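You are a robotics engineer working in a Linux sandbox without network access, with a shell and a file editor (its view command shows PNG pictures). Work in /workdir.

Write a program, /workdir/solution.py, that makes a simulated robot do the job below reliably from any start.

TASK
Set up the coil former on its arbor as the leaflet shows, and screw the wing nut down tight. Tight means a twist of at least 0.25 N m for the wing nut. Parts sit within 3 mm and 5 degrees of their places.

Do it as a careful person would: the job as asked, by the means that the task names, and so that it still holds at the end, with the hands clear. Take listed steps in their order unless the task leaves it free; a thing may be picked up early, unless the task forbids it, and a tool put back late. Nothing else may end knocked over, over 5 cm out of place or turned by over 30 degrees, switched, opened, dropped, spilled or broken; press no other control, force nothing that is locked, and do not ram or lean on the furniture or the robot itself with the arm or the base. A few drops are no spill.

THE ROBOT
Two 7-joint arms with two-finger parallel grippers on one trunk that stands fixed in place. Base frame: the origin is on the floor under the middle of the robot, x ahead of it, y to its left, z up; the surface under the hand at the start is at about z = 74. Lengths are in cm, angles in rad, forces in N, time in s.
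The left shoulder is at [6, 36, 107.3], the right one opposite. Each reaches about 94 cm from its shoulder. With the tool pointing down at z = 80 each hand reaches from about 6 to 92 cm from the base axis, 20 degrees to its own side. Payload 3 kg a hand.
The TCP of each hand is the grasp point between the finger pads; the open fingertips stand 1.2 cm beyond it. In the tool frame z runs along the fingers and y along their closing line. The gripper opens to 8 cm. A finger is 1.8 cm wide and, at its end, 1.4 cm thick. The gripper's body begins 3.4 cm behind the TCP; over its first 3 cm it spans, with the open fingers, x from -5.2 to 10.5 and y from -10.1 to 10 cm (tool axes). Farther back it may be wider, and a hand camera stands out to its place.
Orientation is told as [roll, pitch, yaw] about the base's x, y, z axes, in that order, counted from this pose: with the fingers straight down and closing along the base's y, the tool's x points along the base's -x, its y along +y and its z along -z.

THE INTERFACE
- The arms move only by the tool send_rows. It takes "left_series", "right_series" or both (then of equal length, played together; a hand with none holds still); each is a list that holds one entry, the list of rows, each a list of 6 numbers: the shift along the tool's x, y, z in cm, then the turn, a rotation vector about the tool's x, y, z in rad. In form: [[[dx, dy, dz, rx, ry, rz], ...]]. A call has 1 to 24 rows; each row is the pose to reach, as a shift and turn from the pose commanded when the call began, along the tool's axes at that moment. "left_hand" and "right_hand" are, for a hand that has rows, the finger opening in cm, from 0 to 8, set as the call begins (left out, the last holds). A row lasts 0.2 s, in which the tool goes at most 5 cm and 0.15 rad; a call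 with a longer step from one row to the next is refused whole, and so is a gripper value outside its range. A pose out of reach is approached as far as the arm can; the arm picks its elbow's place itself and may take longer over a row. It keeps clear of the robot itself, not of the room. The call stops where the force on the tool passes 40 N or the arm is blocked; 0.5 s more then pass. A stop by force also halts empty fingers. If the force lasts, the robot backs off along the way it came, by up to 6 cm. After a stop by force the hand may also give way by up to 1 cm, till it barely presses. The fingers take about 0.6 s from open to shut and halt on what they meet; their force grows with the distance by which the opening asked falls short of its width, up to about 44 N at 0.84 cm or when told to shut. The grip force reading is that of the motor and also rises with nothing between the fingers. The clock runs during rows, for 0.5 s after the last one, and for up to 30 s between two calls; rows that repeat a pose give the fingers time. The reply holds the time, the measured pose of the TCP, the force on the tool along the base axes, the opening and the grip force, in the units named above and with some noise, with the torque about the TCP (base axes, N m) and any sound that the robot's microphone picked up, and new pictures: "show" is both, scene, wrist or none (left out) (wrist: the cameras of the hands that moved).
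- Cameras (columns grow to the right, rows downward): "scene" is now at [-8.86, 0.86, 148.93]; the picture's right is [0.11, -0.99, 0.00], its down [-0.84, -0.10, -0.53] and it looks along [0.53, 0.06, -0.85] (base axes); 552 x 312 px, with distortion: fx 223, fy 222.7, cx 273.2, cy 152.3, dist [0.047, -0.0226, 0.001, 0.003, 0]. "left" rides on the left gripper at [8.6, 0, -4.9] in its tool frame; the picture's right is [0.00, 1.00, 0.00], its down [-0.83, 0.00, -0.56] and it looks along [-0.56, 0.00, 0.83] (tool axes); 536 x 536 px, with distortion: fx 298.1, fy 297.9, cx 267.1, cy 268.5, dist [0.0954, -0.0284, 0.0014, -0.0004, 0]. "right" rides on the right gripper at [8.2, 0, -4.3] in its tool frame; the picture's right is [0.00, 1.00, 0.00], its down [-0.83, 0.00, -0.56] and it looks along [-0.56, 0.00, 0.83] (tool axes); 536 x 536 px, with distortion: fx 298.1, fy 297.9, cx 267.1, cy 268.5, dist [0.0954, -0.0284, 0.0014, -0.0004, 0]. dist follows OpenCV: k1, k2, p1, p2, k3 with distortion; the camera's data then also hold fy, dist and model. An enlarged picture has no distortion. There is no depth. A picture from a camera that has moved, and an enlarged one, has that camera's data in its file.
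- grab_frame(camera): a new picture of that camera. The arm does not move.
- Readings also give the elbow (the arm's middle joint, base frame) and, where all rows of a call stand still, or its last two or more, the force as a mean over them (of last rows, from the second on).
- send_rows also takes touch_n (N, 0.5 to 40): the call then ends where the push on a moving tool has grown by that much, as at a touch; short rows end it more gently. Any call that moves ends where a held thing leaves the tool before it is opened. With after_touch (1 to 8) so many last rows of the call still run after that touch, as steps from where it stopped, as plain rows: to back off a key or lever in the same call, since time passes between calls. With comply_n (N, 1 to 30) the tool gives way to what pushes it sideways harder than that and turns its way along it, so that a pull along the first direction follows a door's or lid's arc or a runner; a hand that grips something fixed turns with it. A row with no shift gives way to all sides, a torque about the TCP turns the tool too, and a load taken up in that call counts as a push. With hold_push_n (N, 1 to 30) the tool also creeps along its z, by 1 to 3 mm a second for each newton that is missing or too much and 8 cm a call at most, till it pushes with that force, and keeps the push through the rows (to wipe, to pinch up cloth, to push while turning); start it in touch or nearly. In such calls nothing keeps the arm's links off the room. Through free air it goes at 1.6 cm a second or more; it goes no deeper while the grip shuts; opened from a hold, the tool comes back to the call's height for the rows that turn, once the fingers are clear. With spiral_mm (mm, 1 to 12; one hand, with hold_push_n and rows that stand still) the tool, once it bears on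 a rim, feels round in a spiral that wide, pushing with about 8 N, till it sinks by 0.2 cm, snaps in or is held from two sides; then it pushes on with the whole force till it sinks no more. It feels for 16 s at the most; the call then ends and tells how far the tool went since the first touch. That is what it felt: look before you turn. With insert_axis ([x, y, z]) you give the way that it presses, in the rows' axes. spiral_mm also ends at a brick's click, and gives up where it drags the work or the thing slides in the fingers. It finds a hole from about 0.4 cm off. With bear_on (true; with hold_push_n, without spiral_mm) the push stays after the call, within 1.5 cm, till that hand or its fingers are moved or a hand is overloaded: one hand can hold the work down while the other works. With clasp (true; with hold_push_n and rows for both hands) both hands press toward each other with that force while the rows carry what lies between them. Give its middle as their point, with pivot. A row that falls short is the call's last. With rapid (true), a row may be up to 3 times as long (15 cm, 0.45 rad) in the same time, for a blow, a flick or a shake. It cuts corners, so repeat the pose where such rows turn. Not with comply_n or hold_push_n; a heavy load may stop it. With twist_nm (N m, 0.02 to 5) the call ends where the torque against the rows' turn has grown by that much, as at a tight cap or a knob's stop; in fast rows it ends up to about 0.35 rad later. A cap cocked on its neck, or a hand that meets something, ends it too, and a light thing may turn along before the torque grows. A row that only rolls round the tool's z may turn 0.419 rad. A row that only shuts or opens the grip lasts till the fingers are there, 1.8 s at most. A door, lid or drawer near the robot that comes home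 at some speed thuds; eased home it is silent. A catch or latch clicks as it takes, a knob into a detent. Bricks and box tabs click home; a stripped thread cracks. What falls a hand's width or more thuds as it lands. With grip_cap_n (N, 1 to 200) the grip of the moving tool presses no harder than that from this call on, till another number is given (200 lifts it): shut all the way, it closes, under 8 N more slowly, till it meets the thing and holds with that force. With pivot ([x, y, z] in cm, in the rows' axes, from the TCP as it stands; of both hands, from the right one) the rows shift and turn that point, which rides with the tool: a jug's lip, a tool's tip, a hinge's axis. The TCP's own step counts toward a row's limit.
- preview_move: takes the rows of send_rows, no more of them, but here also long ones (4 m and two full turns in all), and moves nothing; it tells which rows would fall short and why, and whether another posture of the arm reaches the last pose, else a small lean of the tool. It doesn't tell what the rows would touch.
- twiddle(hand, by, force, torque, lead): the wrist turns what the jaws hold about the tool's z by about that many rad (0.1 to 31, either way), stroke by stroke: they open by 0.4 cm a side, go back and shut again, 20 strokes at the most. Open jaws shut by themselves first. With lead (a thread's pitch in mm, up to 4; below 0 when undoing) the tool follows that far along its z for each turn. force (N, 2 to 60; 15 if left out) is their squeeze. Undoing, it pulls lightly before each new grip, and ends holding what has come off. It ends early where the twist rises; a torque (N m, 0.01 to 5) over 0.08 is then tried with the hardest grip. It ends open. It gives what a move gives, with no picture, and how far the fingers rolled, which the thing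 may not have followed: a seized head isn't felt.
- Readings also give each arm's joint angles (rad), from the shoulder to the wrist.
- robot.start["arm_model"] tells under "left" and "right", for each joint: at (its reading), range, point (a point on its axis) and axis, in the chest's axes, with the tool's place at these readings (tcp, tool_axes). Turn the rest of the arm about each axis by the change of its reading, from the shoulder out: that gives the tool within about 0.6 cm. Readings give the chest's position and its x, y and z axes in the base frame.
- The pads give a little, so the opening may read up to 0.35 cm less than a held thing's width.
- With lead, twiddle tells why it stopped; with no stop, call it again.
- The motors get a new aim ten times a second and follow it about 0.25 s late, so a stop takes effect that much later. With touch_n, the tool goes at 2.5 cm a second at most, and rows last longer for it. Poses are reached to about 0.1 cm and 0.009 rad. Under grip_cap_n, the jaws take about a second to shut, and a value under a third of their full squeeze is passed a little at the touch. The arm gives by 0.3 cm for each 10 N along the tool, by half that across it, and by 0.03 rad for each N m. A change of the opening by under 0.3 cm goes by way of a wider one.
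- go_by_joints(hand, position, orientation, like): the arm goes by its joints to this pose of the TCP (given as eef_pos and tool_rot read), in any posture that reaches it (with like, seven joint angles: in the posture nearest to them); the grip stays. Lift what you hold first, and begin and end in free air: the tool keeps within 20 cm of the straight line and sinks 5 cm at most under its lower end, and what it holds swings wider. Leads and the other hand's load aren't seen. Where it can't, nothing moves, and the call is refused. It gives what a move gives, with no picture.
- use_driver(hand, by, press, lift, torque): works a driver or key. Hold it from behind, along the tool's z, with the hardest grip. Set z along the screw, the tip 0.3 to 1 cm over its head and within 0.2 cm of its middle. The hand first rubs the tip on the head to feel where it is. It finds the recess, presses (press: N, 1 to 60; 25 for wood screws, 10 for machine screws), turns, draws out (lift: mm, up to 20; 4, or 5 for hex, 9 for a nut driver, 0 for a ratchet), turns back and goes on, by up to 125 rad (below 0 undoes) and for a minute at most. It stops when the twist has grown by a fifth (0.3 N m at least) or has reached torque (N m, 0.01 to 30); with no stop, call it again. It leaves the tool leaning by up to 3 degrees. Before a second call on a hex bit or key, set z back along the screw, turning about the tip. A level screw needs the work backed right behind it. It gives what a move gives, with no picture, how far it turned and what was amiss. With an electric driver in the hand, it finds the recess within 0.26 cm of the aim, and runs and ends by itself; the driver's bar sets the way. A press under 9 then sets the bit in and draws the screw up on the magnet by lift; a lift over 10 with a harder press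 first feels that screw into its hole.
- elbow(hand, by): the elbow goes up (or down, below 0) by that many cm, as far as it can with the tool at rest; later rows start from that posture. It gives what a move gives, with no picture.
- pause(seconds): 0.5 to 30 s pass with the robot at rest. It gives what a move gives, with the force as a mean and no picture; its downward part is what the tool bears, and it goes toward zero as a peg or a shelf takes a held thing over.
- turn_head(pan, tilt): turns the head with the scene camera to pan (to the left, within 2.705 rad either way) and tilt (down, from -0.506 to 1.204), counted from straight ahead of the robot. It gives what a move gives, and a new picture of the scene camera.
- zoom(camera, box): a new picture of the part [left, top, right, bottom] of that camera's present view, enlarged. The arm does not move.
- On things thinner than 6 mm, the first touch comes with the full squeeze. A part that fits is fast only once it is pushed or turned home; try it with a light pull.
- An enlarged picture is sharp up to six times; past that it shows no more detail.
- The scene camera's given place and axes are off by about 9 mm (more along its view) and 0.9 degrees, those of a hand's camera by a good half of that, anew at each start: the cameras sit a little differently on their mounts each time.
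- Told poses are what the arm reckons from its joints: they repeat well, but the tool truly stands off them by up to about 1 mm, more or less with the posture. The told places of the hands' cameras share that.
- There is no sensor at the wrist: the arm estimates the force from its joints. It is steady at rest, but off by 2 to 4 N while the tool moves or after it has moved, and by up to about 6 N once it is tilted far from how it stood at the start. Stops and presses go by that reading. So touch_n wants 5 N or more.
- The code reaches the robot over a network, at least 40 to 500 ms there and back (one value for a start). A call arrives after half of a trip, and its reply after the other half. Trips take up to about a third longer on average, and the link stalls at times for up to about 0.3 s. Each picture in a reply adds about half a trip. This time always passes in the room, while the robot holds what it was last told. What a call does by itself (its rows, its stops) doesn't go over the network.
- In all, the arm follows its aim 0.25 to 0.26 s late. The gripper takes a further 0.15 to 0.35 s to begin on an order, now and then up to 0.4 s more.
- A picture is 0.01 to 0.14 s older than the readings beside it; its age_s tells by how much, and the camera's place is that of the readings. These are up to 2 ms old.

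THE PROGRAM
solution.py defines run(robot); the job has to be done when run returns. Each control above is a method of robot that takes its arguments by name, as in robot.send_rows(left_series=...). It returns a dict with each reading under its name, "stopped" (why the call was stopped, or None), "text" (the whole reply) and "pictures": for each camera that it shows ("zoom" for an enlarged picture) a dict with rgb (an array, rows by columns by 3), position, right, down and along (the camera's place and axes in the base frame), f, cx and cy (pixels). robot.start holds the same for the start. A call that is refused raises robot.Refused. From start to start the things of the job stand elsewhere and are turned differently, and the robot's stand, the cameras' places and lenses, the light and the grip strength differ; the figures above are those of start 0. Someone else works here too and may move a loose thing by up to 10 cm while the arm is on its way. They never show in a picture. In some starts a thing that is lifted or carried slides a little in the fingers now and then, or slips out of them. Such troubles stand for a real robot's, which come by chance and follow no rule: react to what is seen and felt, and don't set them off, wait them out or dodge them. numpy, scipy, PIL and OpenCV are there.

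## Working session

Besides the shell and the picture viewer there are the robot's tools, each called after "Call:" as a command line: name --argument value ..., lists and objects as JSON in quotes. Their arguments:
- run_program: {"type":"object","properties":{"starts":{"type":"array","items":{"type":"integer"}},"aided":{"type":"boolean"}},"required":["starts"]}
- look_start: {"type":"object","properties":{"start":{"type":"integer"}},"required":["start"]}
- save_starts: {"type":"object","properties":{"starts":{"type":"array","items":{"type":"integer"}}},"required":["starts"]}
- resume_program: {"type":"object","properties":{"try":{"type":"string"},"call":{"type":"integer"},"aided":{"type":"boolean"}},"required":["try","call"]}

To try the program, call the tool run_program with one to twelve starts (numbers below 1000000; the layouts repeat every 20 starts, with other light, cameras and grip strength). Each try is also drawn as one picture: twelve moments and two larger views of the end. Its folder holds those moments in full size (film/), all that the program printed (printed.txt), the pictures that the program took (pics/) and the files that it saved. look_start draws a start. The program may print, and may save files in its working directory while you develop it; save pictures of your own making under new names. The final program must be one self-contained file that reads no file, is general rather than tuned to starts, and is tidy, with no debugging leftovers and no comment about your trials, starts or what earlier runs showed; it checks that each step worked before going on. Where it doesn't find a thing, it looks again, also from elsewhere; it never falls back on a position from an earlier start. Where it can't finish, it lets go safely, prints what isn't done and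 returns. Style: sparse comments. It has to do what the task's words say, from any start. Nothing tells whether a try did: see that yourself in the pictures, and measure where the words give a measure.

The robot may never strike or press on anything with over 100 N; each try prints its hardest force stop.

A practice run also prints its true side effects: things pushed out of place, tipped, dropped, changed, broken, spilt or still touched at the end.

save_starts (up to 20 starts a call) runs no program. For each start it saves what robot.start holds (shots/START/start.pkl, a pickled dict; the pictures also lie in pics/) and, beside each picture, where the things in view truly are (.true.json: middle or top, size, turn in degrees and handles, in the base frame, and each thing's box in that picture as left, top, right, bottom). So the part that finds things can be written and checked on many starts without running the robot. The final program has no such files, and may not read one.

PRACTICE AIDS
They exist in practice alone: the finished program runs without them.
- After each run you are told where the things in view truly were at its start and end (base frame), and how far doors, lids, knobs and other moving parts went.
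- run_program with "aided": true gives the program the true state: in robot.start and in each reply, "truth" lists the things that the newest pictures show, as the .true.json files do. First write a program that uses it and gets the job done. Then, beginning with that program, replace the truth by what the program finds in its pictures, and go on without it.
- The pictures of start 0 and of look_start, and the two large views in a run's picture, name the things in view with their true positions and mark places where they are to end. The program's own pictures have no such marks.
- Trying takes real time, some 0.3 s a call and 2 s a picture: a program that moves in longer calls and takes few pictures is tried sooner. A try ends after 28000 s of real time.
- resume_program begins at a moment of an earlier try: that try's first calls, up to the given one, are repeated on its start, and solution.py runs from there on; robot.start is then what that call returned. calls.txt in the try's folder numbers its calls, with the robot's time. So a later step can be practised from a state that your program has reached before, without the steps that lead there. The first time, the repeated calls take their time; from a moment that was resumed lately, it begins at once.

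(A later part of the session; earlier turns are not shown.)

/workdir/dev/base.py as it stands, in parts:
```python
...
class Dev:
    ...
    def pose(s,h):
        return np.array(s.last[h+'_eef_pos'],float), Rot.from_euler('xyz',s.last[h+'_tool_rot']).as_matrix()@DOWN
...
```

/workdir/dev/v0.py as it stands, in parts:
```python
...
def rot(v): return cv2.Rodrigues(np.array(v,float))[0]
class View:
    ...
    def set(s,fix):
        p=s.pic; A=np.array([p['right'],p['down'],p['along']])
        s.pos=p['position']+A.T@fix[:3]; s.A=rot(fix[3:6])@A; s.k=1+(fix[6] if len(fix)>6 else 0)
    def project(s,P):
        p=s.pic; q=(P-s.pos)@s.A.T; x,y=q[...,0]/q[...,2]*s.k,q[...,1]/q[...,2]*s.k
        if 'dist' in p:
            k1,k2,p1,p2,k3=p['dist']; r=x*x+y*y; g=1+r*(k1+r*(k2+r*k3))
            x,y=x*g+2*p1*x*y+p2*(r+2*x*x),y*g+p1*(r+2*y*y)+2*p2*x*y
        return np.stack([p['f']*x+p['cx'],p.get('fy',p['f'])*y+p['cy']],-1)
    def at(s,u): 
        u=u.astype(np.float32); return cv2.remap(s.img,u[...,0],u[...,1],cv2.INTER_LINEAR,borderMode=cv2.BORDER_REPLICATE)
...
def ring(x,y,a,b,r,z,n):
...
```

View /workdir/pics/t.png

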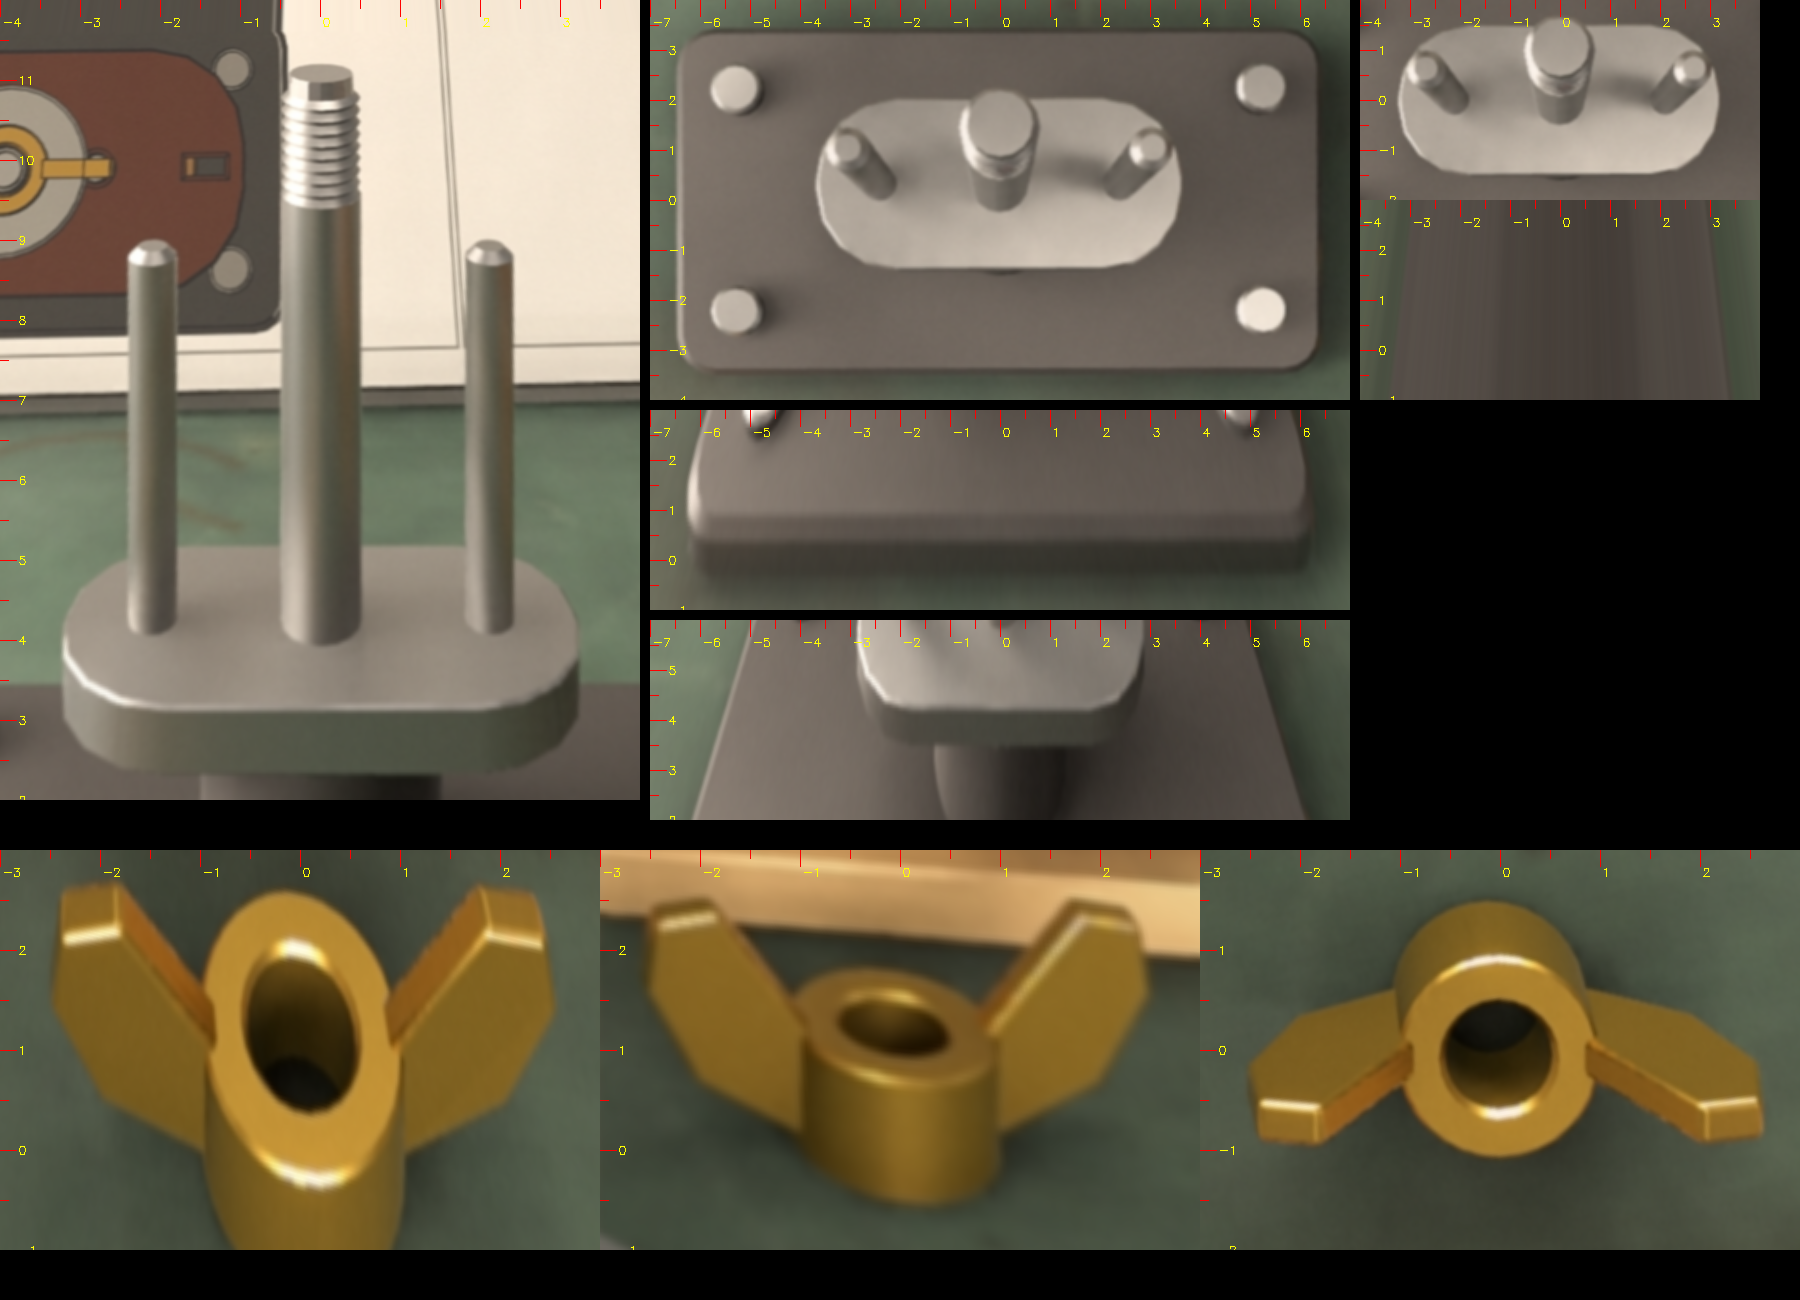

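```bash
cd /workdir; cat > dev/meas4.py <<'E'
import sys; sys.path.insert(0,'dev')
from v0 import *
import glob
from scipy.optimize import least_squares
L={e['name']:e for e in pickle.load(open('runs/006_start2/log.pkl','rb'))}
X=np.load('dev/fix006.npy'); fix=X[:7]
V=[View(L[f'arb{k}'],fix) for k in range(9)]
M=rot([0,0,X[10]]); c=np.array([X[7],X[8],74])
def scan(f,A,B):
    G=np.zeros((len(A),len(B)))
    for i,a in enumerate(A):
        for j,b in enumerate(B):
            P,N=f(a,b); P=P@M.T+c; N=N@M.T
            for v in V:
                g=np.linalg.norm(v.at(v.project(P-.015*N)[None])-v.at(v.project(P+.015*N)[None]),axis=2); G[i,j]+=(g*g/(g*g+36)).mean()/9
    from scipy.ndimage import maximum_filter
    pk=np.argwhere((G==maximum_filter(G,5))&(G>.6*G.max()))
    print([(round(A[i],2),round(B[j],2),round(G[i,j],2)) for i,j in pk])
t=np.linspace(-1,1,20); o=np.ones(20)
print('plate long');scan(lambda y,z:(np.r_[np.c_[5*t,y*o,z*o],np.c_[5*t,-y*o,z*o]],np.tile([0,1,0],(40,1))),np.arange(3.1,3.7,.02),np.arange(-.1,1.5,.04))
print('plate short');scan(lambda x,z:(np.r_[np.c_[x*o,2.4*t,z*o],np.c_[-x*o,2.4*t,z*o]],np.tile([1,0,0],(40,1))),np.arange(6.1,6.7,.02),np.arange(-.1,1.5,.04))
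print('flange long');scan(lambda y,z:(np.r_[np.c_[1.6*t,y*o,z*o],np.c_[1.6*t,-y*o,z*o]],np.tile([0,1,0],(40,1))),np.arange(1.3,1.7,.02),np.arange(3.2,4.5,.04))
print('flange r');scan(lambda r,d:(lambda R:(R[0][:24],R[1][:24]))(ring(0,0,d-r,1.47-r,r,4.18,6)),np.arange(1.1,1.48,.02),np.arange(3.0,3.4,.02))
print('plate r');scan(lambda r,d:(lambda R:(R[0][:24],R[1][:24]))(ring(0,0,6.5-r,3.5-r,r,d,6)),np.arange(.4,1.3,.04),np.arange(.6,1.3,.04))
print('bolt');scan(lambda r,d:(lambda R:(np.vstack([q[0] for q in R]),np.vstack([q[1] for q in R])))([ring(a*5.2,b*2.2,0,0,r,d,4) for a in(1,-1) for b in (1,-1)]),np.arange(.3,.6,.01),np.arange(1.,1.7,.03))
rows=[]
for s in range(20):
  for e in pickle.load(open(glob.glob(f'runs/00[78]_start{s}/log.pkl')[0],'rb'))[2:]:
    v=View(e); im=np.log(v.img+4); a=im[...,1]-im[...,0]; b=im[...,1]-im[...,2]
    m=((a+b)/2>.1); m[380:]=0; t0=np.array([np.median(a[m]),np.median(b[m]),np.median(im[...,1][m])])
    for th in e['truth']:
        off={'former cheek':[0,1.5,.25],'large former block':[3.3,0,.8],'small former block':[1.1,0,.8],'clamp collar':[1.2,0,.5],'wing nut':[0,.8,0],'coil former leaflet':[3,-9.,-12.3]}.get(th['name'])
        if off is None or 'box' not in th: continue
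        P=np.array([[sx*off[0],sy*off[1],off[2]] for sx in(1,-1) for sy in ((1,-1) if 'leaf' not in th['name'] else (1,))])@rot([0,0,np.radians(th['yaw'])]).T+th['centre']
        u=v.project(P)
        if (u<0).any() or (u>535).any(): continue
        q=np.log(v.at(u[None])[0]+4); q=np.median(np.c_[q[:,1]-q[:,0],q[:,1]-q[:,2],q[:,1]],0)
        rows.append((th['name'],*(q-t0)))
    rows.append(('table',*t0))
for n in sorted({r[0] for r in rows}):
    A=np.array([r[1:] for r in rows if r[0]==n]); print(n,len(A),*np.percentile(A,[0,10,50,90,100],axis=0).T.round(2))
E
python3 dev/meas4.py
```

```text
plate long
[(np.float64(3.36), np.float64(1.06), np.float64(0.71)), (np.float64(3.42), np.float64(0.66), np.float64(0.59)), (np.float64(3.5), np.float64(0.18), np.float64(0.51)), (np.float64(3.5), np.float64(0.94), np.float64(0.43))]
plate short
[(np.float64(6.38), np.float64(1.06), np.float64(0.75)), (np.float64(6.46), np.float64(0.7), np.float64(0.67)), (np.float64(6.56), np.float64(0.38), np.float64(0.61))]
flange long
[(np.float64(1.5), np.float64(4.24), np.float64(0.87)), (np.float64(1.54), np.float64(3.6), np.float64(0.65))]
flange r
[(np.float64(1.24), np.float64(3.14), np.float64(0.84)), (np.float64(1.34), np.float64(3.18), np.float64(0.85))]
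plate r
[(np.float64(0.76), np.float64(0.88), np.float64(0.57)), (np.float64(0.96), np.float64(0.72), np.float64(0.46)), (np.float64(1.2), np.float64(0.96), np.float64(0.5))]
bolt
[(np.float64(0.42), np.float64(1.48), np.float64(0.87)), (np.float64(0.47), np.float64(1.36), np.float64(0.91))]
table 40 [0.04 0.08 0.12 0.16 0.2 ] [0.08 0.11 0.16 0.23 0.25] [4.47 4.56 4.75 4.85 4.97]
```

```bash
cd /workdir; sed -i "s/ or 'box' not in th//; /^print('plate\|^print('flange\|^print('bolt/d" dev/meas4.py; python3 dev/meas4.py
```

```text
clamp collar 40 [-0.17 -0.16 -0.14 -0.1  -0.07] [-0.19 -0.17 -0.13 -0.1  -0.01] [-0.97  0.08  0.42  0.66  0.73]
coil former leaflet 40 [-0.2  -0.18 -0.16 -0.14 -0.  ] [-0.12 -0.09 -0.08 -0.08 -0.  ] [-0.47  0.28  0.48  0.64  0.73]
former cheek 120 [-0.71 -0.67 -0.61 -0.52 -0.41] [-0.04  0.03  0.13  0.21  0.27] [-0.6  -0.43 -0.29 -0.08  0.18]
large former block 39 [-0.39 -0.38 -0.32 -0.24 -0.11] [-0.08  0.09  0.21  0.28  0.28] [-0.31  0.36  0.5   0.63  0.71]
small former block 40 [-0.43 -0.38 -0.34 -0.23 -0.12] [-0.1   0.12  0.22  0.3   0.45] [-0.53  0.29  0.47  0.62  0.73]
table 40 [0.04 0.08 0.12 0.16 0.2 ] [0.08 0.11 0.16 0.23 0.25] [4.47 4.56 4.75 4.85 4.97]
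wing nut 39 [-0.5  -0.31 -0.21 -0.15 -0.09] [0.01 0.19 0.41 0.51 0.93] [-1.54 -0.79 -0.1   0.2   0.41]
```

```bash
mkdir -p /workdir/src; cd /workdir; cat > src/a_shapes.py <<'E'
"""Builds the coil former on its arbor and screws the wing nut down. Lengths in cm, angles in rad."""
import itertools

import cv2
import numpy as np

BENCH = 74.0
UP = np.array([0.0, 0.0, 1.0])
DOWN = np.diag([-1.0, 1.0, -1.0])


# ---------------------------------------------------------------- geometry

def spin(*vector):
    return cv2.Rodrigues(np.array(vector, float))[0]


def spin_of(R):
    return cv2.Rodrigues(np.ascontiguousarray(R))[0].ravel()


def frame(place=(0, 0, 0), R=np.eye(3)):
    T = np.eye(4)
    T[:3, :3], T[:3, 3] = R, place
    return T


def level(x, y, z, yaw):
    return frame((x, y, z), spin(0, 0, yaw))


def shifted(T, *by):
    return frame(T[:3, 3] + by, T[:3, :3])


def inv(T):
    return frame(-T[:3, :3].T @ T[:3, 3], T[:3, :3].T)


def put(T, points):
    return points @ T[:3, :3].T + T[:3, 3]


def unit(v):
    return v / np.maximum(np.linalg.norm(v, axis=-1, keepdims=True), 1e-9)


def yaw_of(T):
    return np.arctan2(T[1, 0], T[0, 0])


def tilt_of(T):
    return np.arccos(np.clip(T[2, 2], -1, 1))


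def apart(A, B):
    return np.linalg.norm(A[:2, 3] - B[:2, 3])


def wrap(angle, period=2 * np.pi):
    return (angle + period / 2) % period - period / 2


def along(corners, step):
    """Points and tangents along a closed polygon."""
    ends = np.roll(corners, -1, axis=0)
    points, tangents = [], []
    for a, b in zip(corners, ends):
        length = np.linalg.norm(b - a)
        if length > 1e-3:
            n = max(1, round(length / step))
            points.append(a + np.outer((np.arange(n) + 0.5) / n, b - a))
            tangents.append(np.tile((b - a) / length, (n, 1)))
    return np.vstack(points), np.vstack(tangents)


class Prism:
    """An upright prism over a rounded rectangle, with chamfered ends."""

    def __init__(self, length, width, radius, bottom, top, chamfer=0.0, x=0.0, y=0.0, facets=8):
        self.middle = np.array([x, y])
        self.core = np.array([length, width]) / 2 - radius
        self.radius, self.bottom, self.top = radius, bottom, top
        self.chamfer, self.facets = chamfer, facets

    def aside(self, P):
        x = np.abs(P[..., 0] - self.middle[0]) - self.core[0]
        y = np.abs(P[..., 1] - self.middle[1]) - self.core[1]
        return np.hypot(np.maximum(x, 0), np.maximum(y, 0)) + np.minimum(np.maximum(x, y), 0) - self.radius

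    def distance(self, P):
        side = self.aside(P)
        end = np.maximum(self.bottom - P[..., 2], P[..., 2] - self.top)
        plain = np.hypot(np.maximum(side, 0), np.maximum(end, 0)) + np.minimum(np.maximum(side, end), 0)
        return np.maximum(plain, (side + end + self.chamfer) * 0.707)

    def ring(self, z, grown=0.0, step=0.22):
        corners = []
        for k, signs in enumerate([(1, 1), (-1, 1), (-1, -1), (1, -1)]):
            a = (k + np.linspace(0, 1, self.facets + 1)) * np.pi / 2
            corners.append(self.middle + self.core * signs + (self.radius + grown) * np.c_[np.cos(a), np.sin(a)])
        corners = np.vstack(corners)
        return along(np.c_[corners, np.full(len(corners), z)], step)

    def rims(self, sign):
        c = self.chamfer
        return [self.ring(self.top, -sign * c), self.ring(self.top - c),
                self.ring(self.bottom + c), self.ring(self.bottom, -sign * c)]

    def flanks(self, eye):
        """The two upright lines along which the eye grazes the side."""
        heights = np.arange(self.bottom + 0.2, self.top - 0.15, 0.2)
        P = self.ring(0)[0][:, :2]
        ahead, rays = unit(self.middle - eye[:2]), unit(P - eye[:2])
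        off = ahead[0] * rays[:, 1] - ahead[1] * rays[:, 0]
        return [(np.c_[np.tile(P[k], (len(heights), 1)), heights], np.tile(UP, (len(heights), 1)))
                for k in (off.argmin(), off.argmax())]

    def cloud(self, step):
        heights = np.linspace(self.bottom, self.top, 2 + int((self.top - self.bottom) / step))
        rim = self.ring(0, step=step)[0]
        rim = rim[::max(1, int(len(rim) * step / (8 * self.core.sum() + 13 * self.radius) * 2))]
        lid = np.array([[x, y, self.top] for x in np.arange(-self.core[0], self.core[0] + 0.01, 2 * step)
                        for y in np.arange(-self.core[1], self.core[1] + 0.01, 2 * step)])
        return np.vstack([rim + z * UP for z in heights] + [lid + np.r_[self.middle, 0]])


def disc(diameter, bottom, top, chamfer=0.0, x=0.0, y=0.0):
    return Prism(diameter, diameter, diameter / 2, bottom, top, chamfer, x, y, 8 if diameter > 1.5 else 5)


def box(x0, x1, y0, y1, z0, z1, radius=0.0):
    return Prism(x1 - x0, y1 - y0, radius, z0, z1, 0.0, (x0 + x1) / 2, (y0 + y1) / 2, 2)


class Wing:
    """One flat wing of the nut."""
    HALF = 0.18

    def __init__(self, sign):
        self.sign = sign
        self.corners = np.array([[0.9, 0.17], [2.0, 0.75], [2.5, 1.7], [2.4, 2.4], [1.85, 2.4], [0.9, 1.25]])

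    def distance(self, P):
        sides = unit(np.roll(self.corners, -1, axis=0) - self.corners)
        gaps = [(self.sign * P[..., 0] - x) * dz - (P[..., 2] - z) * dx
                for (x, z), (dx, dz) in zip(self.corners, sides)]
        return np.maximum(np.max(gaps, axis=0), np.abs(P[..., 1]) - self.HALF)

    def rims(self, sign=1, step=0.12):
        x, z = self.corners.T
        return [along(np.c_[self.sign * x, np.full(6, y), z], step) for y in (-self.HALF, self.HALF)]

    def flanks(self, eye):
        return []

    def cloud(self, step):
        return np.vstack([points for points, _ in self.rims(step=step)])


class Shape:
    """Solids less holes. The origin is in the middle of the underside, x along the length."""

    def __init__(self, name, solids, holes=(), tint=None):
        self.name, self.solids, self.holes, self.tint = name, solids, holes, tint
        self.body = solids[0]
        self.length, self.width = 2 * (self.body.core + self.body.radius)
        self.height = self.body.top
        if tint is not None:
            self.rims = [r for s in solids for r in s.rims(1)] + [r for h in holes for r in h.rims(-1)]
            self.cloud = np.vstack([s.cloud(0.6) for s in solids])

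    def distance(self, P):
        return np.min([s.distance(P) for s in self.solids], axis=0)

    def hides(self, P, eye):
        steps = np.r_[0.06, 0.12, np.arange(0.25, 12, 0.3)]
        rays = P[:, None] + unit(eye - P)[:, None] * steps[:, None]
        depth = self.distance(rays)
        for hole in self.holes:
            side = hole.aside(rays)
            end = np.minimum(hole.top - rays[..., 2], rays[..., 2] - hole.bottom)
            depth = np.maximum(depth, np.maximum(-side, (hole.chamfer - side - end) * 0.707))
        return (depth < -0.015).any(axis=1)

    def edges(self, eye):
        """Points and tangents of the edges that an eye (in this shape's frame) sees."""
        lines = self.rims + [line for s in self.solids for line in s.flanks(eye)]
        P, T = (np.vstack(part) for part in zip(*lines))
        seen = ~self.hides(P, eye)
        return P[seen], T[seen]


def bores(height):
    return [disc(1.02, 0, height, 0.12), disc(0.64, 0, height, 0.12, 2.1), disc(0.64, 0, height, 0.12, -2.1)]


# A tint is log(green / red), log(green / blue) less the bench's, and how far each strays.
GREY, WOOD = (-0.15, -0.12, 0.07, 0.08), (-0.32, 0.22, 0.13, 0.14)
BROWN, BRASS = (-0.62, 0.15, 0.19, 0.25), (-0.28, 0.65, 0.2, 0.4)

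FLANGE, PIN_TOP, THREAD_TOP, STUD_TOP = 4.2, 8.9, 10.8, 11.08
THREAD_PITCH = 0.15
REST_TOP = 1.7
LEAFLET_LEAN, LEAFLET_TOP = 0.52, 26.5

ARBOR = Shape("arbor", [
    Prism(13, 7, 0.85, 0, 1.07, 0.14, facets=4), disc(3, 1.07, 3.5),
    Prism(6.4, 3, 1.35, 3.5, FLANGE, 0.04, facets=4),
    disc(0.98, FLANGE, THREAD_TOP), disc(0.79, THREAD_TOP, STUD_TOP),
    *[disc(0.6, FLANGE - 0.2, PIN_TOP, 0.12, x) for x in (-2.1, 2.1)],
    *[disc(1.0, 0.95, 1.47, 0.08, x, y) for x in (-5.2, 5.2) for y in (-2.2, 2.2)]], tint=GREY)
CHEEK = Shape("cheek", [Prism(11, 5.4, 2.2, 0, 0.5, 0.05, facets=4)],
              bores(0.5) + [Prism(0.9, 0.38, 0.0, 0, 0.5, 0.1, x, facets=1) for x in (-4.65, 4.65)], BROWN)
LARGE = Shape("large block", [Prism(8.8, 3.8, 1.9, 0, 1.6, 0.07)], bores(1.6), WOOD)
SMALL = Shape("small block", [Prism(6.6, 2.8, 1.4, 0, 1.6, 0.07)], bores(1.6), WOOD)
COLLAR = Shape("collar", [disc(3.8, 0, 1.0, 0.08)], [disc(1.02, 0, 1.0, 0.11)], GREY)
NUT = Shape("wing nut", [disc(2.0, 0, 1.2, 0.05), Wing(1), Wing(-1)], [disc(1.04, 0, 1.2, 0.07)], BRASS)
REST = Shape("cheek rest", [box(-4.8, 4.8, -12.2, 12.2, 0, 0.7), box(-3.35, -2.35, -12.5, 12.5, 0.7, REST_TOP),
                            box(2.35, 3.35, -12.5, 12.5, 0.7, REST_TOP)], tint=WOOD)

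LEAFLET_ORDER = [CHEEK, LARGE, CHEEK, SMALL, CHEEK, COLLAR, NUT]
SEATS = FLANGE + np.cumsum([0] + [part.height for part in LEAFLET_ORDER[:-1]])


E
cat > src/b_vision.py <<'E'
# ---------------------------------------------------------------- vision

class View:
    """A picture with its camera. `fix` is the camera's shift and turn on its mount, in its own axes."""

    def __init__(self, picture, fix=np.zeros(6), blinds=()):
        self.picture, self.blinds = picture, list(blinds)
        self.image = cv2.GaussianBlur(picture["rgb"].astype(np.float32), (0, 0), 0.7)
        self.size = np.array(self.image.shape[1::-1])
        steps = np.linalg.norm(self.image[::3, 1:] - self.image[::3, :-1], axis=2)
        self.faint = max(4.0, 3.0 * np.percentile(steps, 40))
        axes = np.array([picture["right"], picture["down"], picture["along"]]).T
        u, _, v = np.linalg.svd(axes)
        self.told = frame(picture["position"], u @ v)
        self.mount(fix)

    def mount(self, fix):
        self.pose = self.told @ frame(fix[:3], spin(*fix[3:]))
        self.eye = self.pose[:3, 3]

    def project(self, P):
        p = self.picture
        q = (P - self.eye) @ self.pose[:3, :3]
        depth = np.maximum(q[..., 2], 0.5)
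        x, y = q[..., 0] / depth, q[..., 1] / depth
        if p.get("dist") is not None:
            k1, k2, p1, p2, k3 = p["dist"]
            r = np.minimum(x * x + y * y, 2.2)
            gain = 1 + r * (k1 + r * (k2 + r * k3))
            x, y = x * gain + 2 * p1 * x * y + p2 * (r + 2 * x * x), y * gain + p1 * (r + 2 * y * y) + 2 * p2 * x * y
        return np.stack([p["f"] * x + p["cx"], p.get("fy", p["f"]) * y + p["cy"]], axis=-1)

    def holds(self, pixels, margin=3):
        return ((pixels > margin) & (pixels < self.size - 1 - margin)).all(axis=-1)

    def colours(self, pixels):
        pixels = np.clip(pixels, -9, 9999).astype(np.float32)
        return cv2.remap(self.image, pixels[..., 0], pixels[..., 1], cv2.INTER_LINEAR, borderMode=cv2.BORDER_REPLICATE)

    def scale(self, point):
        return self.picture["f"] / max(1.0, (point - self.eye) @ self.pose[:3, 2])

    def edges(self, shape, T):
        """The shape's edges that show in this picture, and their share of all that face the camera."""
        P, tangents = shape.edges(put(inv(T), self.eye))
        world = put(T, P)
        seen = self.holds(self.project(world))
        for other, S in self.blinds:
            seen &= ~other.hides(put(inv(S), world), put(inv(S), self.eye))
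        return P[seen], tangents[seen], seen.mean() if len(seen) else 0.0

    def across(self, P, tangents):
        pixels = self.project(P)
        ways = unit(self.project(P + 0.01 * tangents) - pixels)
        return pixels, ways, ways[:, ::-1] * (-1, 1)

    def match(self, P, tangents, reach):
        """For each point the nearest edge across its line: pixel, normal, strength."""
        pixels, ways, normals = self.across(P, tangents)
        span = np.ceil(2.2 * reach + 2)
        offsets = np.arange(-span, span + 0.1, 0.5)
        lines = pixels[:, None] + offsets[:, None] * normals[:, None]
        profile = sum(self.colours(lines + k * ways[:, None]) for k in (-1.5, 0, 1.5)) / 3
        slope = np.linalg.norm(profile[:, 2:] - profile[:, :-2], axis=2)
        offsets = offsets[1:-1]
        strength = slope ** 2 / (slope ** 2 + self.faint ** 2)
        strength[:, 1:-1] *= (slope[:, 1:-1] >= slope[:, 2:]) & (slope[:, 1:-1] > slope[:, :-2])
        strength[:, [0, -1]] = 0
        rows = np.arange(len(P))
        best = np.clip((strength * np.exp(-0.5 * (offsets / reach) ** 2)).argmax(axis=1), 1, len(offsets) - 2)
        a, b, c = (slope[rows, best + k] for k in (-1, 0, 1))
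        offset = offsets[best] + np.clip(0.25 * (a - c) / np.minimum(a - 2 * b + c, -1e-6), -0.5, 0.5)
        return pixels + offset[:, None] * normals, normals, strength[rows, best]

    def support(self, P, tangents):
        """How well the picture bears these edges out, from 0 to 1."""
        if len(P) < 12:
            return 0.0
        slack = max(0.8, 0.03 * self.scale(P.mean(axis=0)))
        targets, _, strength = self.match(P, tangents, slack)
        miss = np.linalg.norm(targets - self.project(P), axis=1)
        return float(np.mean(strength * np.exp(-0.5 * (miss / slack) ** 2)))

    def field(self, blur):
        return edge_field(self.image, self.faint, blur)


def edge_field(image, faint, blur):
    """Edge directions with the angle doubled, so that clutter cancels out."""
    gx, gy = (cv2.Sobel(image, cv2.CV_32F, dx, 1 - dx, scale=0.125) for dx in (1, 0))
    xx, yy, xy = (gx * gx).sum(axis=2), (gy * gy).sum(axis=2), (gx * gy).sum(axis=2)
    field = np.dstack([xx - yy, 2 * xy]) / (xx + yy + np.float32(faint) ** 2)[..., None]
    return cv2.GaussianBlur(field, (0, 0), blur)


def doubled(normals):
    return np.c_[normals[:, 0] ** 2 - normals[:, 1] ** 2, 2 * normals[:, 0] * normals[:, 1]]


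def tints(colours):
    logs = np.log(colours + 4)
    return logs[..., 1:2] - logs[..., ::2]


def likeness(tint, kind):
    return np.exp(-0.5 * (((tint - kind[:2]) / kind[2:]) ** 2).sum(axis=-1))


def bench_tint(view):
    tint = tints(view.image[::4, ::4]).reshape(-1, 2)
    green = (tint.sum(axis=1) > 0.17) & (tint.min(axis=1) > -0.03) & (view.image[::4, ::4, 1].ravel() > 45)
    return np.median(tint[green], axis=0) if green.sum() > 200 else np.array([0.12, 0.16])


def bench_likeness(tint):
    return np.clip((tint[..., 0] + 0.13) / 0.07, 0, 1) * np.clip((tint[..., 1] + 0.2) / 0.08, 0, 1)


def slide(view, shape, T, reach):
    """Shifts a pose across the line of sight to where its edges fit the picture best."""
    P, tangents, _ = view.edges(shape, T)
    if len(P) < 12:
        return T
    pixels, _, normals = view.across(put(T, P[::2]), tangents[::2] @ T[:3, :3].T)
    scale = view.scale(T[:3, 3])
    step = max(1.0, reach * scale / 22)
    shifts = np.stack(np.meshgrid(*[np.arange(-reach * scale, reach * scale + 0.1, step)] * 2), -1).reshape(-1, 2)
    spots = (pixels[None] + shifts[:, None]).astype(np.float32)
    found = cv2.remap(view.field(max(1.0, step)), spots[..., 0], spots[..., 1], cv2.INTER_LINEAR)
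    best = shifts[(found * doubled(normals)).sum(axis=(1, 2)).argmax()]
    return shifted(T, *(view.pose[:3, :2] @ best / scale))


def settle(residuals, x, leeway, reach):
    """Robust Gauss-Newton steps. `residuals(x)` gives pixels and weights; x is held near 0 by `leeway`."""
    for _ in range(2):
        r, weights = residuals(x)
        J = np.array([(residuals(x + 1e-4 * e)[0] - r) / 1e-4 for e in np.eye(len(x))]).T
        w = 0.1 * weights / (1 + (r / (0.7 * reach)) ** 2) ** 2
        x = x - np.linalg.solve(J.T @ (J * w[:, None]) + np.diag(leeway ** -2.0), J.T @ (w * r) + x / leeway ** 2)
    return x


def moved(T, x):
    return frame(T[:3, 3] + T[:3, :3] @ x[:3], T[:3, :3] @ spin(*x[3:6]))


def fit(views, shape, T, leeway, start=None, reach=0.25):
    """Fits a pose near T (`leeway` along and about its own axes) to the edges; gives it and its support."""
    leeway = np.maximum(leeway, 1e-4)
    offset = np.eye(4) if start is None else inv(T) @ start
    x = np.r_[offset[:3, 3], spin_of(offset[:3, :3])]
    for k, share in enumerate((1, 0.7, 0.45, 0.3, 0.2, 0.14, 0.1)):
        now = moved(T, x)
        if k in (0, 3):
            seen = [(view, *view.edges(shape, now)[:2]) for view in views]
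            seen = [entry for entry in seen if len(entry[1]) >= 12]
        if not seen:
            return T, 0.0
        pixels = max(0.9, max(0.03, reach * share) * views[0].scale(now[:3, 3]))
        matches = [view.match(put(now, P), tangents @ now[:3, :3].T, pixels) for view, P, tangents in seen]

        def residuals(x):
            S = moved(T, x)
            return (np.concatenate([((view.project(put(S, P)) - m[0]) * m[1]).sum(axis=1)
                                    for (view, P, _), m in zip(seen, matches)]),
                    np.concatenate([m[2] for m in matches]))

        x = settle(residuals, x, leeway, pixels)
    now = moved(T, x)
    return now, float(np.mean([view.support(put(now, P), t @ now[:3, :3].T) for view, P, t in seen]))


def calibrate(views, arbor, fix):
    """Fits the camera's place on its mount and the arbor's pose to pictures from several sides."""
    def unpack(x):
        for view in views:
            view.mount(x[:6])
        return frame(arbor[:3, 3] + x[6:9], spin(0, 0, x[9]) @ arbor[:3, :3])

    x = np.r_[fix, np.zeros(4)]
    leeway = np.array([0.7, 0.7, 0.9, 0.012, 0.012, 0.012, 3, 3, 0.3, 0.3])
    unpack(x)
    free = np.array([2, 2, 2, 0.03, 0.03, 0.3])
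    poses = [fit([view], ARBOR, arbor, free, slide(view, ARBOR, arbor, 2.2)) for view in views]
    least = 0.7 * np.median([support for _, support in poses])
    poses = [(view, T) for view, (T, support) in zip(views, poses) if support > least]
    if len(poses) < 3:
        return arbor, fix, 0.0
    seen = [(view, *view.edges(ARBOR, T)[:2]) for view, T in poses]
    matches = [view.match(put(T, P), t @ T[:3, :3].T, 1.5) for (view, P, t), (_, T) in zip(seen, poses)]

    def residuals(x):
        S = unpack(x)
        return (np.concatenate([((view.project(put(S, P)) - m[0]) * m[1]).sum(axis=1)
                                for (view, P, _), m in zip(seen, matches)]), np.concatenate([m[2] for m in matches]))

    for reach in (200, 20, 6, 3, 2, 1.5):
        x = settle(residuals, x, leeway, reach)
    S = unpack(x)
    return S, x[:6], float(np.mean([view.support(put(S, P), t @ S[:3, :3].T) for view, P, t in seen]))


def from_above(view, middle, span, height, cell):
    """The picture laid flat on a level plane: rows along y, columns along x."""
    steps = np.arange(-span, span + cell / 2, cell)
    X, Y = np.meshgrid(middle[0] + steps, middle[1] + steps)
    P = np.dstack([X, Y, np.full_like(X, height)])
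    pixels = view.project(P)
    shown = view.holds(pixels) & ((P - view.eye) @ view.pose[:3, 2] > 1)
    return view.colours(pixels), shown, P


def proposals(view, shape, middle, span, height, bench, count, cell=0.16):
    """Level poses where the picture is most like the shape's top face at this height, by outline and tint."""
    image, shown, P = from_above(view, middle, span + 7, height + shape.height, cell)
    tint = tints(image) - bench
    layers = np.dstack([edge_field(image, 1.3 * view.faint, 1.0), likeness(tint, shape.tint), bench_likeness(tint)])
    layers = (layers * shown[..., None]).astype(np.float32)
    half = int((shape.length / 2 + 1.5) / cell)
    grid = np.dstack(np.meshgrid(*[np.arange(-half, half + 1) * cell] * 2) + (np.zeros((2 * half + 1,) * 2),))
    rims = [shape.body.ring(0, step=0.1)] + [hole.ring(0, 0.06, 0.1) for hole in shape.holes]
    rims += [s.ring(0) for s in shape.solids[-4:]] if shape is ARBOR else []
    points, tangents = (np.vstack(part) for part in zip(*rims))
    yaws = np.arange(0, np.pi, np.pi / (1 if shape in (COLLAR, NUT) else 30))
    best = np.full(shown.shape, -1.0, np.float32)
    which = np.zeros(shown.shape)
    for yaw in yaws:
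        R = spin(0, 0, yaw)
        template = np.zeros((*grid.shape[:2], 4), np.float32)
        columns, rows = (np.round(points @ R.T / cell).astype(int)[:, :2] + half).T
        np.add.at(template[..., :2], (rows, columns), -doubled(tangents @ R.T) / len(points))
        side = shape.body.aside(grid @ R)
        face = (side < -0.1) & np.all([hole.aside(grid @ R) > 0.1 for hole in shape.holes], axis=0)
        around = (side > 0.4) & (side < 1.2)
        template[..., 2] = 0.4 * face / face.sum() - 0.3 * around / around.sum()
        template[..., 3] = (0.0 if shape is CHEEK else 0.2) * around / around.sum() - 0.2 * face / face.sum()
        score = np.pad(cv2.matchTemplate(layers, template, cv2.TM_CCORR), half, constant_values=-1)
        which[score > best] = yaw
        best = np.maximum(best, score)
    best[~shown | (np.abs(P[..., :2] - middle[:2]).max(axis=2) > span)] = -1
    found = []
    while len(found) < count and best.max() > 0.3:
        k = np.unravel_index(best.argmax(), best.shape)
        found.append((level(*P[k][:2], height, which[k]), float(best[k])))
        best[np.linalg.norm(P[..., :2] - P[k][:2], axis=2) < 0.7 * shape.width] = -1
    return found


E
cat src/a_shapes.py src/b_vision.py > dev/lib.py
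cat > dev/t_det.py <<'E'
import sys,glob,pickle,time; sys.path.insert(0,'dev')
from lib import *
np.set_printoptions(precision=2,suppress=True,linewidth=200)
N={'former cheek':CHEEK,'large former block':LARGE,'small former block':SMALL,'clamp collar':COLLAR,'wing nut':NUT}
for s in range(20):
  for e in pickle.load(open(glob.glob(f'runs/00[78]_start{s}/log.pkl')[0],'rb'))[2+s%2:][:1]:
    v=View(e); b=bench_tint(v); t0=time.time(); line=f'{s} {v.faint:.1f}'
    for sh in [ARBOR,CHEEK,LARGE,SMALL,COLLAR,NUT]:
        tr=[t for t in e['truth'] if N.get(t['name']) is sh]
        pr=proposals(v,sh,v.eye+[3,0,0],36,BENCH+(1.7 if sh is CHEEK else 0),b,4 if sh is CHEEK else 2)
        line+=' | '+sh.name[:3]
        for T,sc in pr:
            ok=any(np.linalg.norm(T[:2,3]-t['centre'][:2])<2 for t in tr)
            line+=f' {"*" if ok else ""}{sc:.2f}'
    print(line,f'{time.time()-t0:.1f}s')
E
python3 dev/t_det.py
```

```text
0 4.3 | arb 0.90 0.55 | che *0.82 *0.74 *0.68 0.49 | lar *1.32 0.76 | sma *1.33 0.70 | col *1.32 0.76 | win *1.02 0.73 4.7s
1 4.0 | arb 0.98 0.57 | che *0.84 *0.80 *0.62 0.39 | lar *1.23 0.72 | sma *1.38 0.70 | col *1.31 0.57 | win *1.07 0.73 4.7s
2 4.0 | arb 1.07 0.63 | che *0.89 *0.86 *0.76 0.54 | lar *1.17 0.80 | sma *1.41 *0.69 | col *1.39 0.75 | win *1.18 0.77 4.5s
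3 4.0 | arb 1.11 0.57 | che *0.88 *0.84 *0.81 0.57 | lar *1.39 0.76 | sma *1.36 0.69 | col *1.31 0.75 | win *1.04 0.77 4.5s
4 4.0 | arb 1.15 0.59 | che *0.86 *0.75 0.55 *0.55 | lar *1.41 0.89 | sma *1.36 0.75 | col *1.31 0.81 | win *1.08 0.81 4.5s
5 4.0 | arb 1.03 0.66 | che *0.81 *0.79 *0.69 0.42 | lar *1.37 0.73 | sma *1.31 *0.68 | col *1.34 0.67 | win *0.92 0.77 4.5s
6 4.0 | arb 1.05 0.63 | che *0.83 *0.72 *0.66 0.54 | lar *1.28 0.80 | sma *1.39 0.72 | col *1.32 0.81 | win *1.04 0.79 4.5s
7 4.0 | arb 1.10 0.70 | che *0.91 *0.91 *0.79 0.41 | lar *1.26 0.84 | sma *1.38 0.76 | col *1.36 0.69 | win *1.18 0.73 4.4s
8 4.0 | arb 1.01 0.58 | che *0.86 *0.79 *0.76 0.64 | lar *1.38 0.84 | sma *1.33 *0.74 | col *1.16 0.79 | win *1.10 0.83 4.3s
9 4.2 | arb 1.00 0.59 | che *0.82 *0.82 *0.69 0.33 | lar *1.40 0.71 | sma *1.17 0.82 | col *1.28 0.64 | win *0.95 0.70 4.5s
10 4.3 | arb 1.03 0.55 | che *0.94 *0.94 *0.83 0.41 | lar *1.39 0.83 | sma *1.32 0.81 | col *1.31 0.64 | win *0.90 0.74 4.5s
11 4.0 | arb 1.13 0.62 | che *0.93 *0.76 *0.64 0.37 | lar 0.69 0.66 | sma *1.03 0.74 | col *1.41 0.60 | win *1.01 0.69 4.6s
12 4.1 | arb 0.96 0.56 | che *0.90 *0.87 *0.80 0.42 | lar *1.20 0.80 | sma *1.24 0.70 | col *1.33 0.63 | win *0.89 0.75 4.7s
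13 4.0 | arb 1.00 0.57 | che *0.89 *0.86 *0.81 0.42 | lar *1.02 0.80 | sma *1.40 0.72 | col *1.37 0.63 | win *0.99 0.74 4.6s
14 4.0 | arb 1.05 0.57 | che *0.85 *0.84 *0.82 0.51 | lar *1.40 0.64 | sma *1.23 0.66 | col *1.32 0.70 | win *1.13 0.72 4.5s
15 4.0 | arb 1.03 0.62 | che *0.85 *0.80 *0.78 0.50 | lar *1.26 0.81 | sma *1.20 0.64 | col *1.24 0.70 | win *1.00 0.70 4.4s
16 4.0 | arb 1.12 0.59 | che *0.92 *0.77 *0.72 0.63 | lar *1.39 0.88 | sma *1.26 0.71 | col *1.41 0.83 | win *1.14 0.78 4.5s
17 4.0 | arb 1.06 0.59 | che *0.90 *0.90 *0.83 0.41 | lar *1.11 0.65 | sma *0.67 0.61 | col *1.17 0.60 | win *0.98 0.58 4.4s
18 4.0 | arb 1.08 0.59 | che *0.91 *0.91 *0.70 0.58 | lar *1.30 0.79 | sma *1.33 0.72 | col *1.43 0.82 | win *1.19 0.80 4.4s
19 5.1 | arb 0.95 0.57 | che *0.86 *0.85 *0.79 0.39 | lar *1.34 0.75 | sma *1.16 *0.85 | col *1.20 0.59 | win *1.02 0.60 4.4s
```

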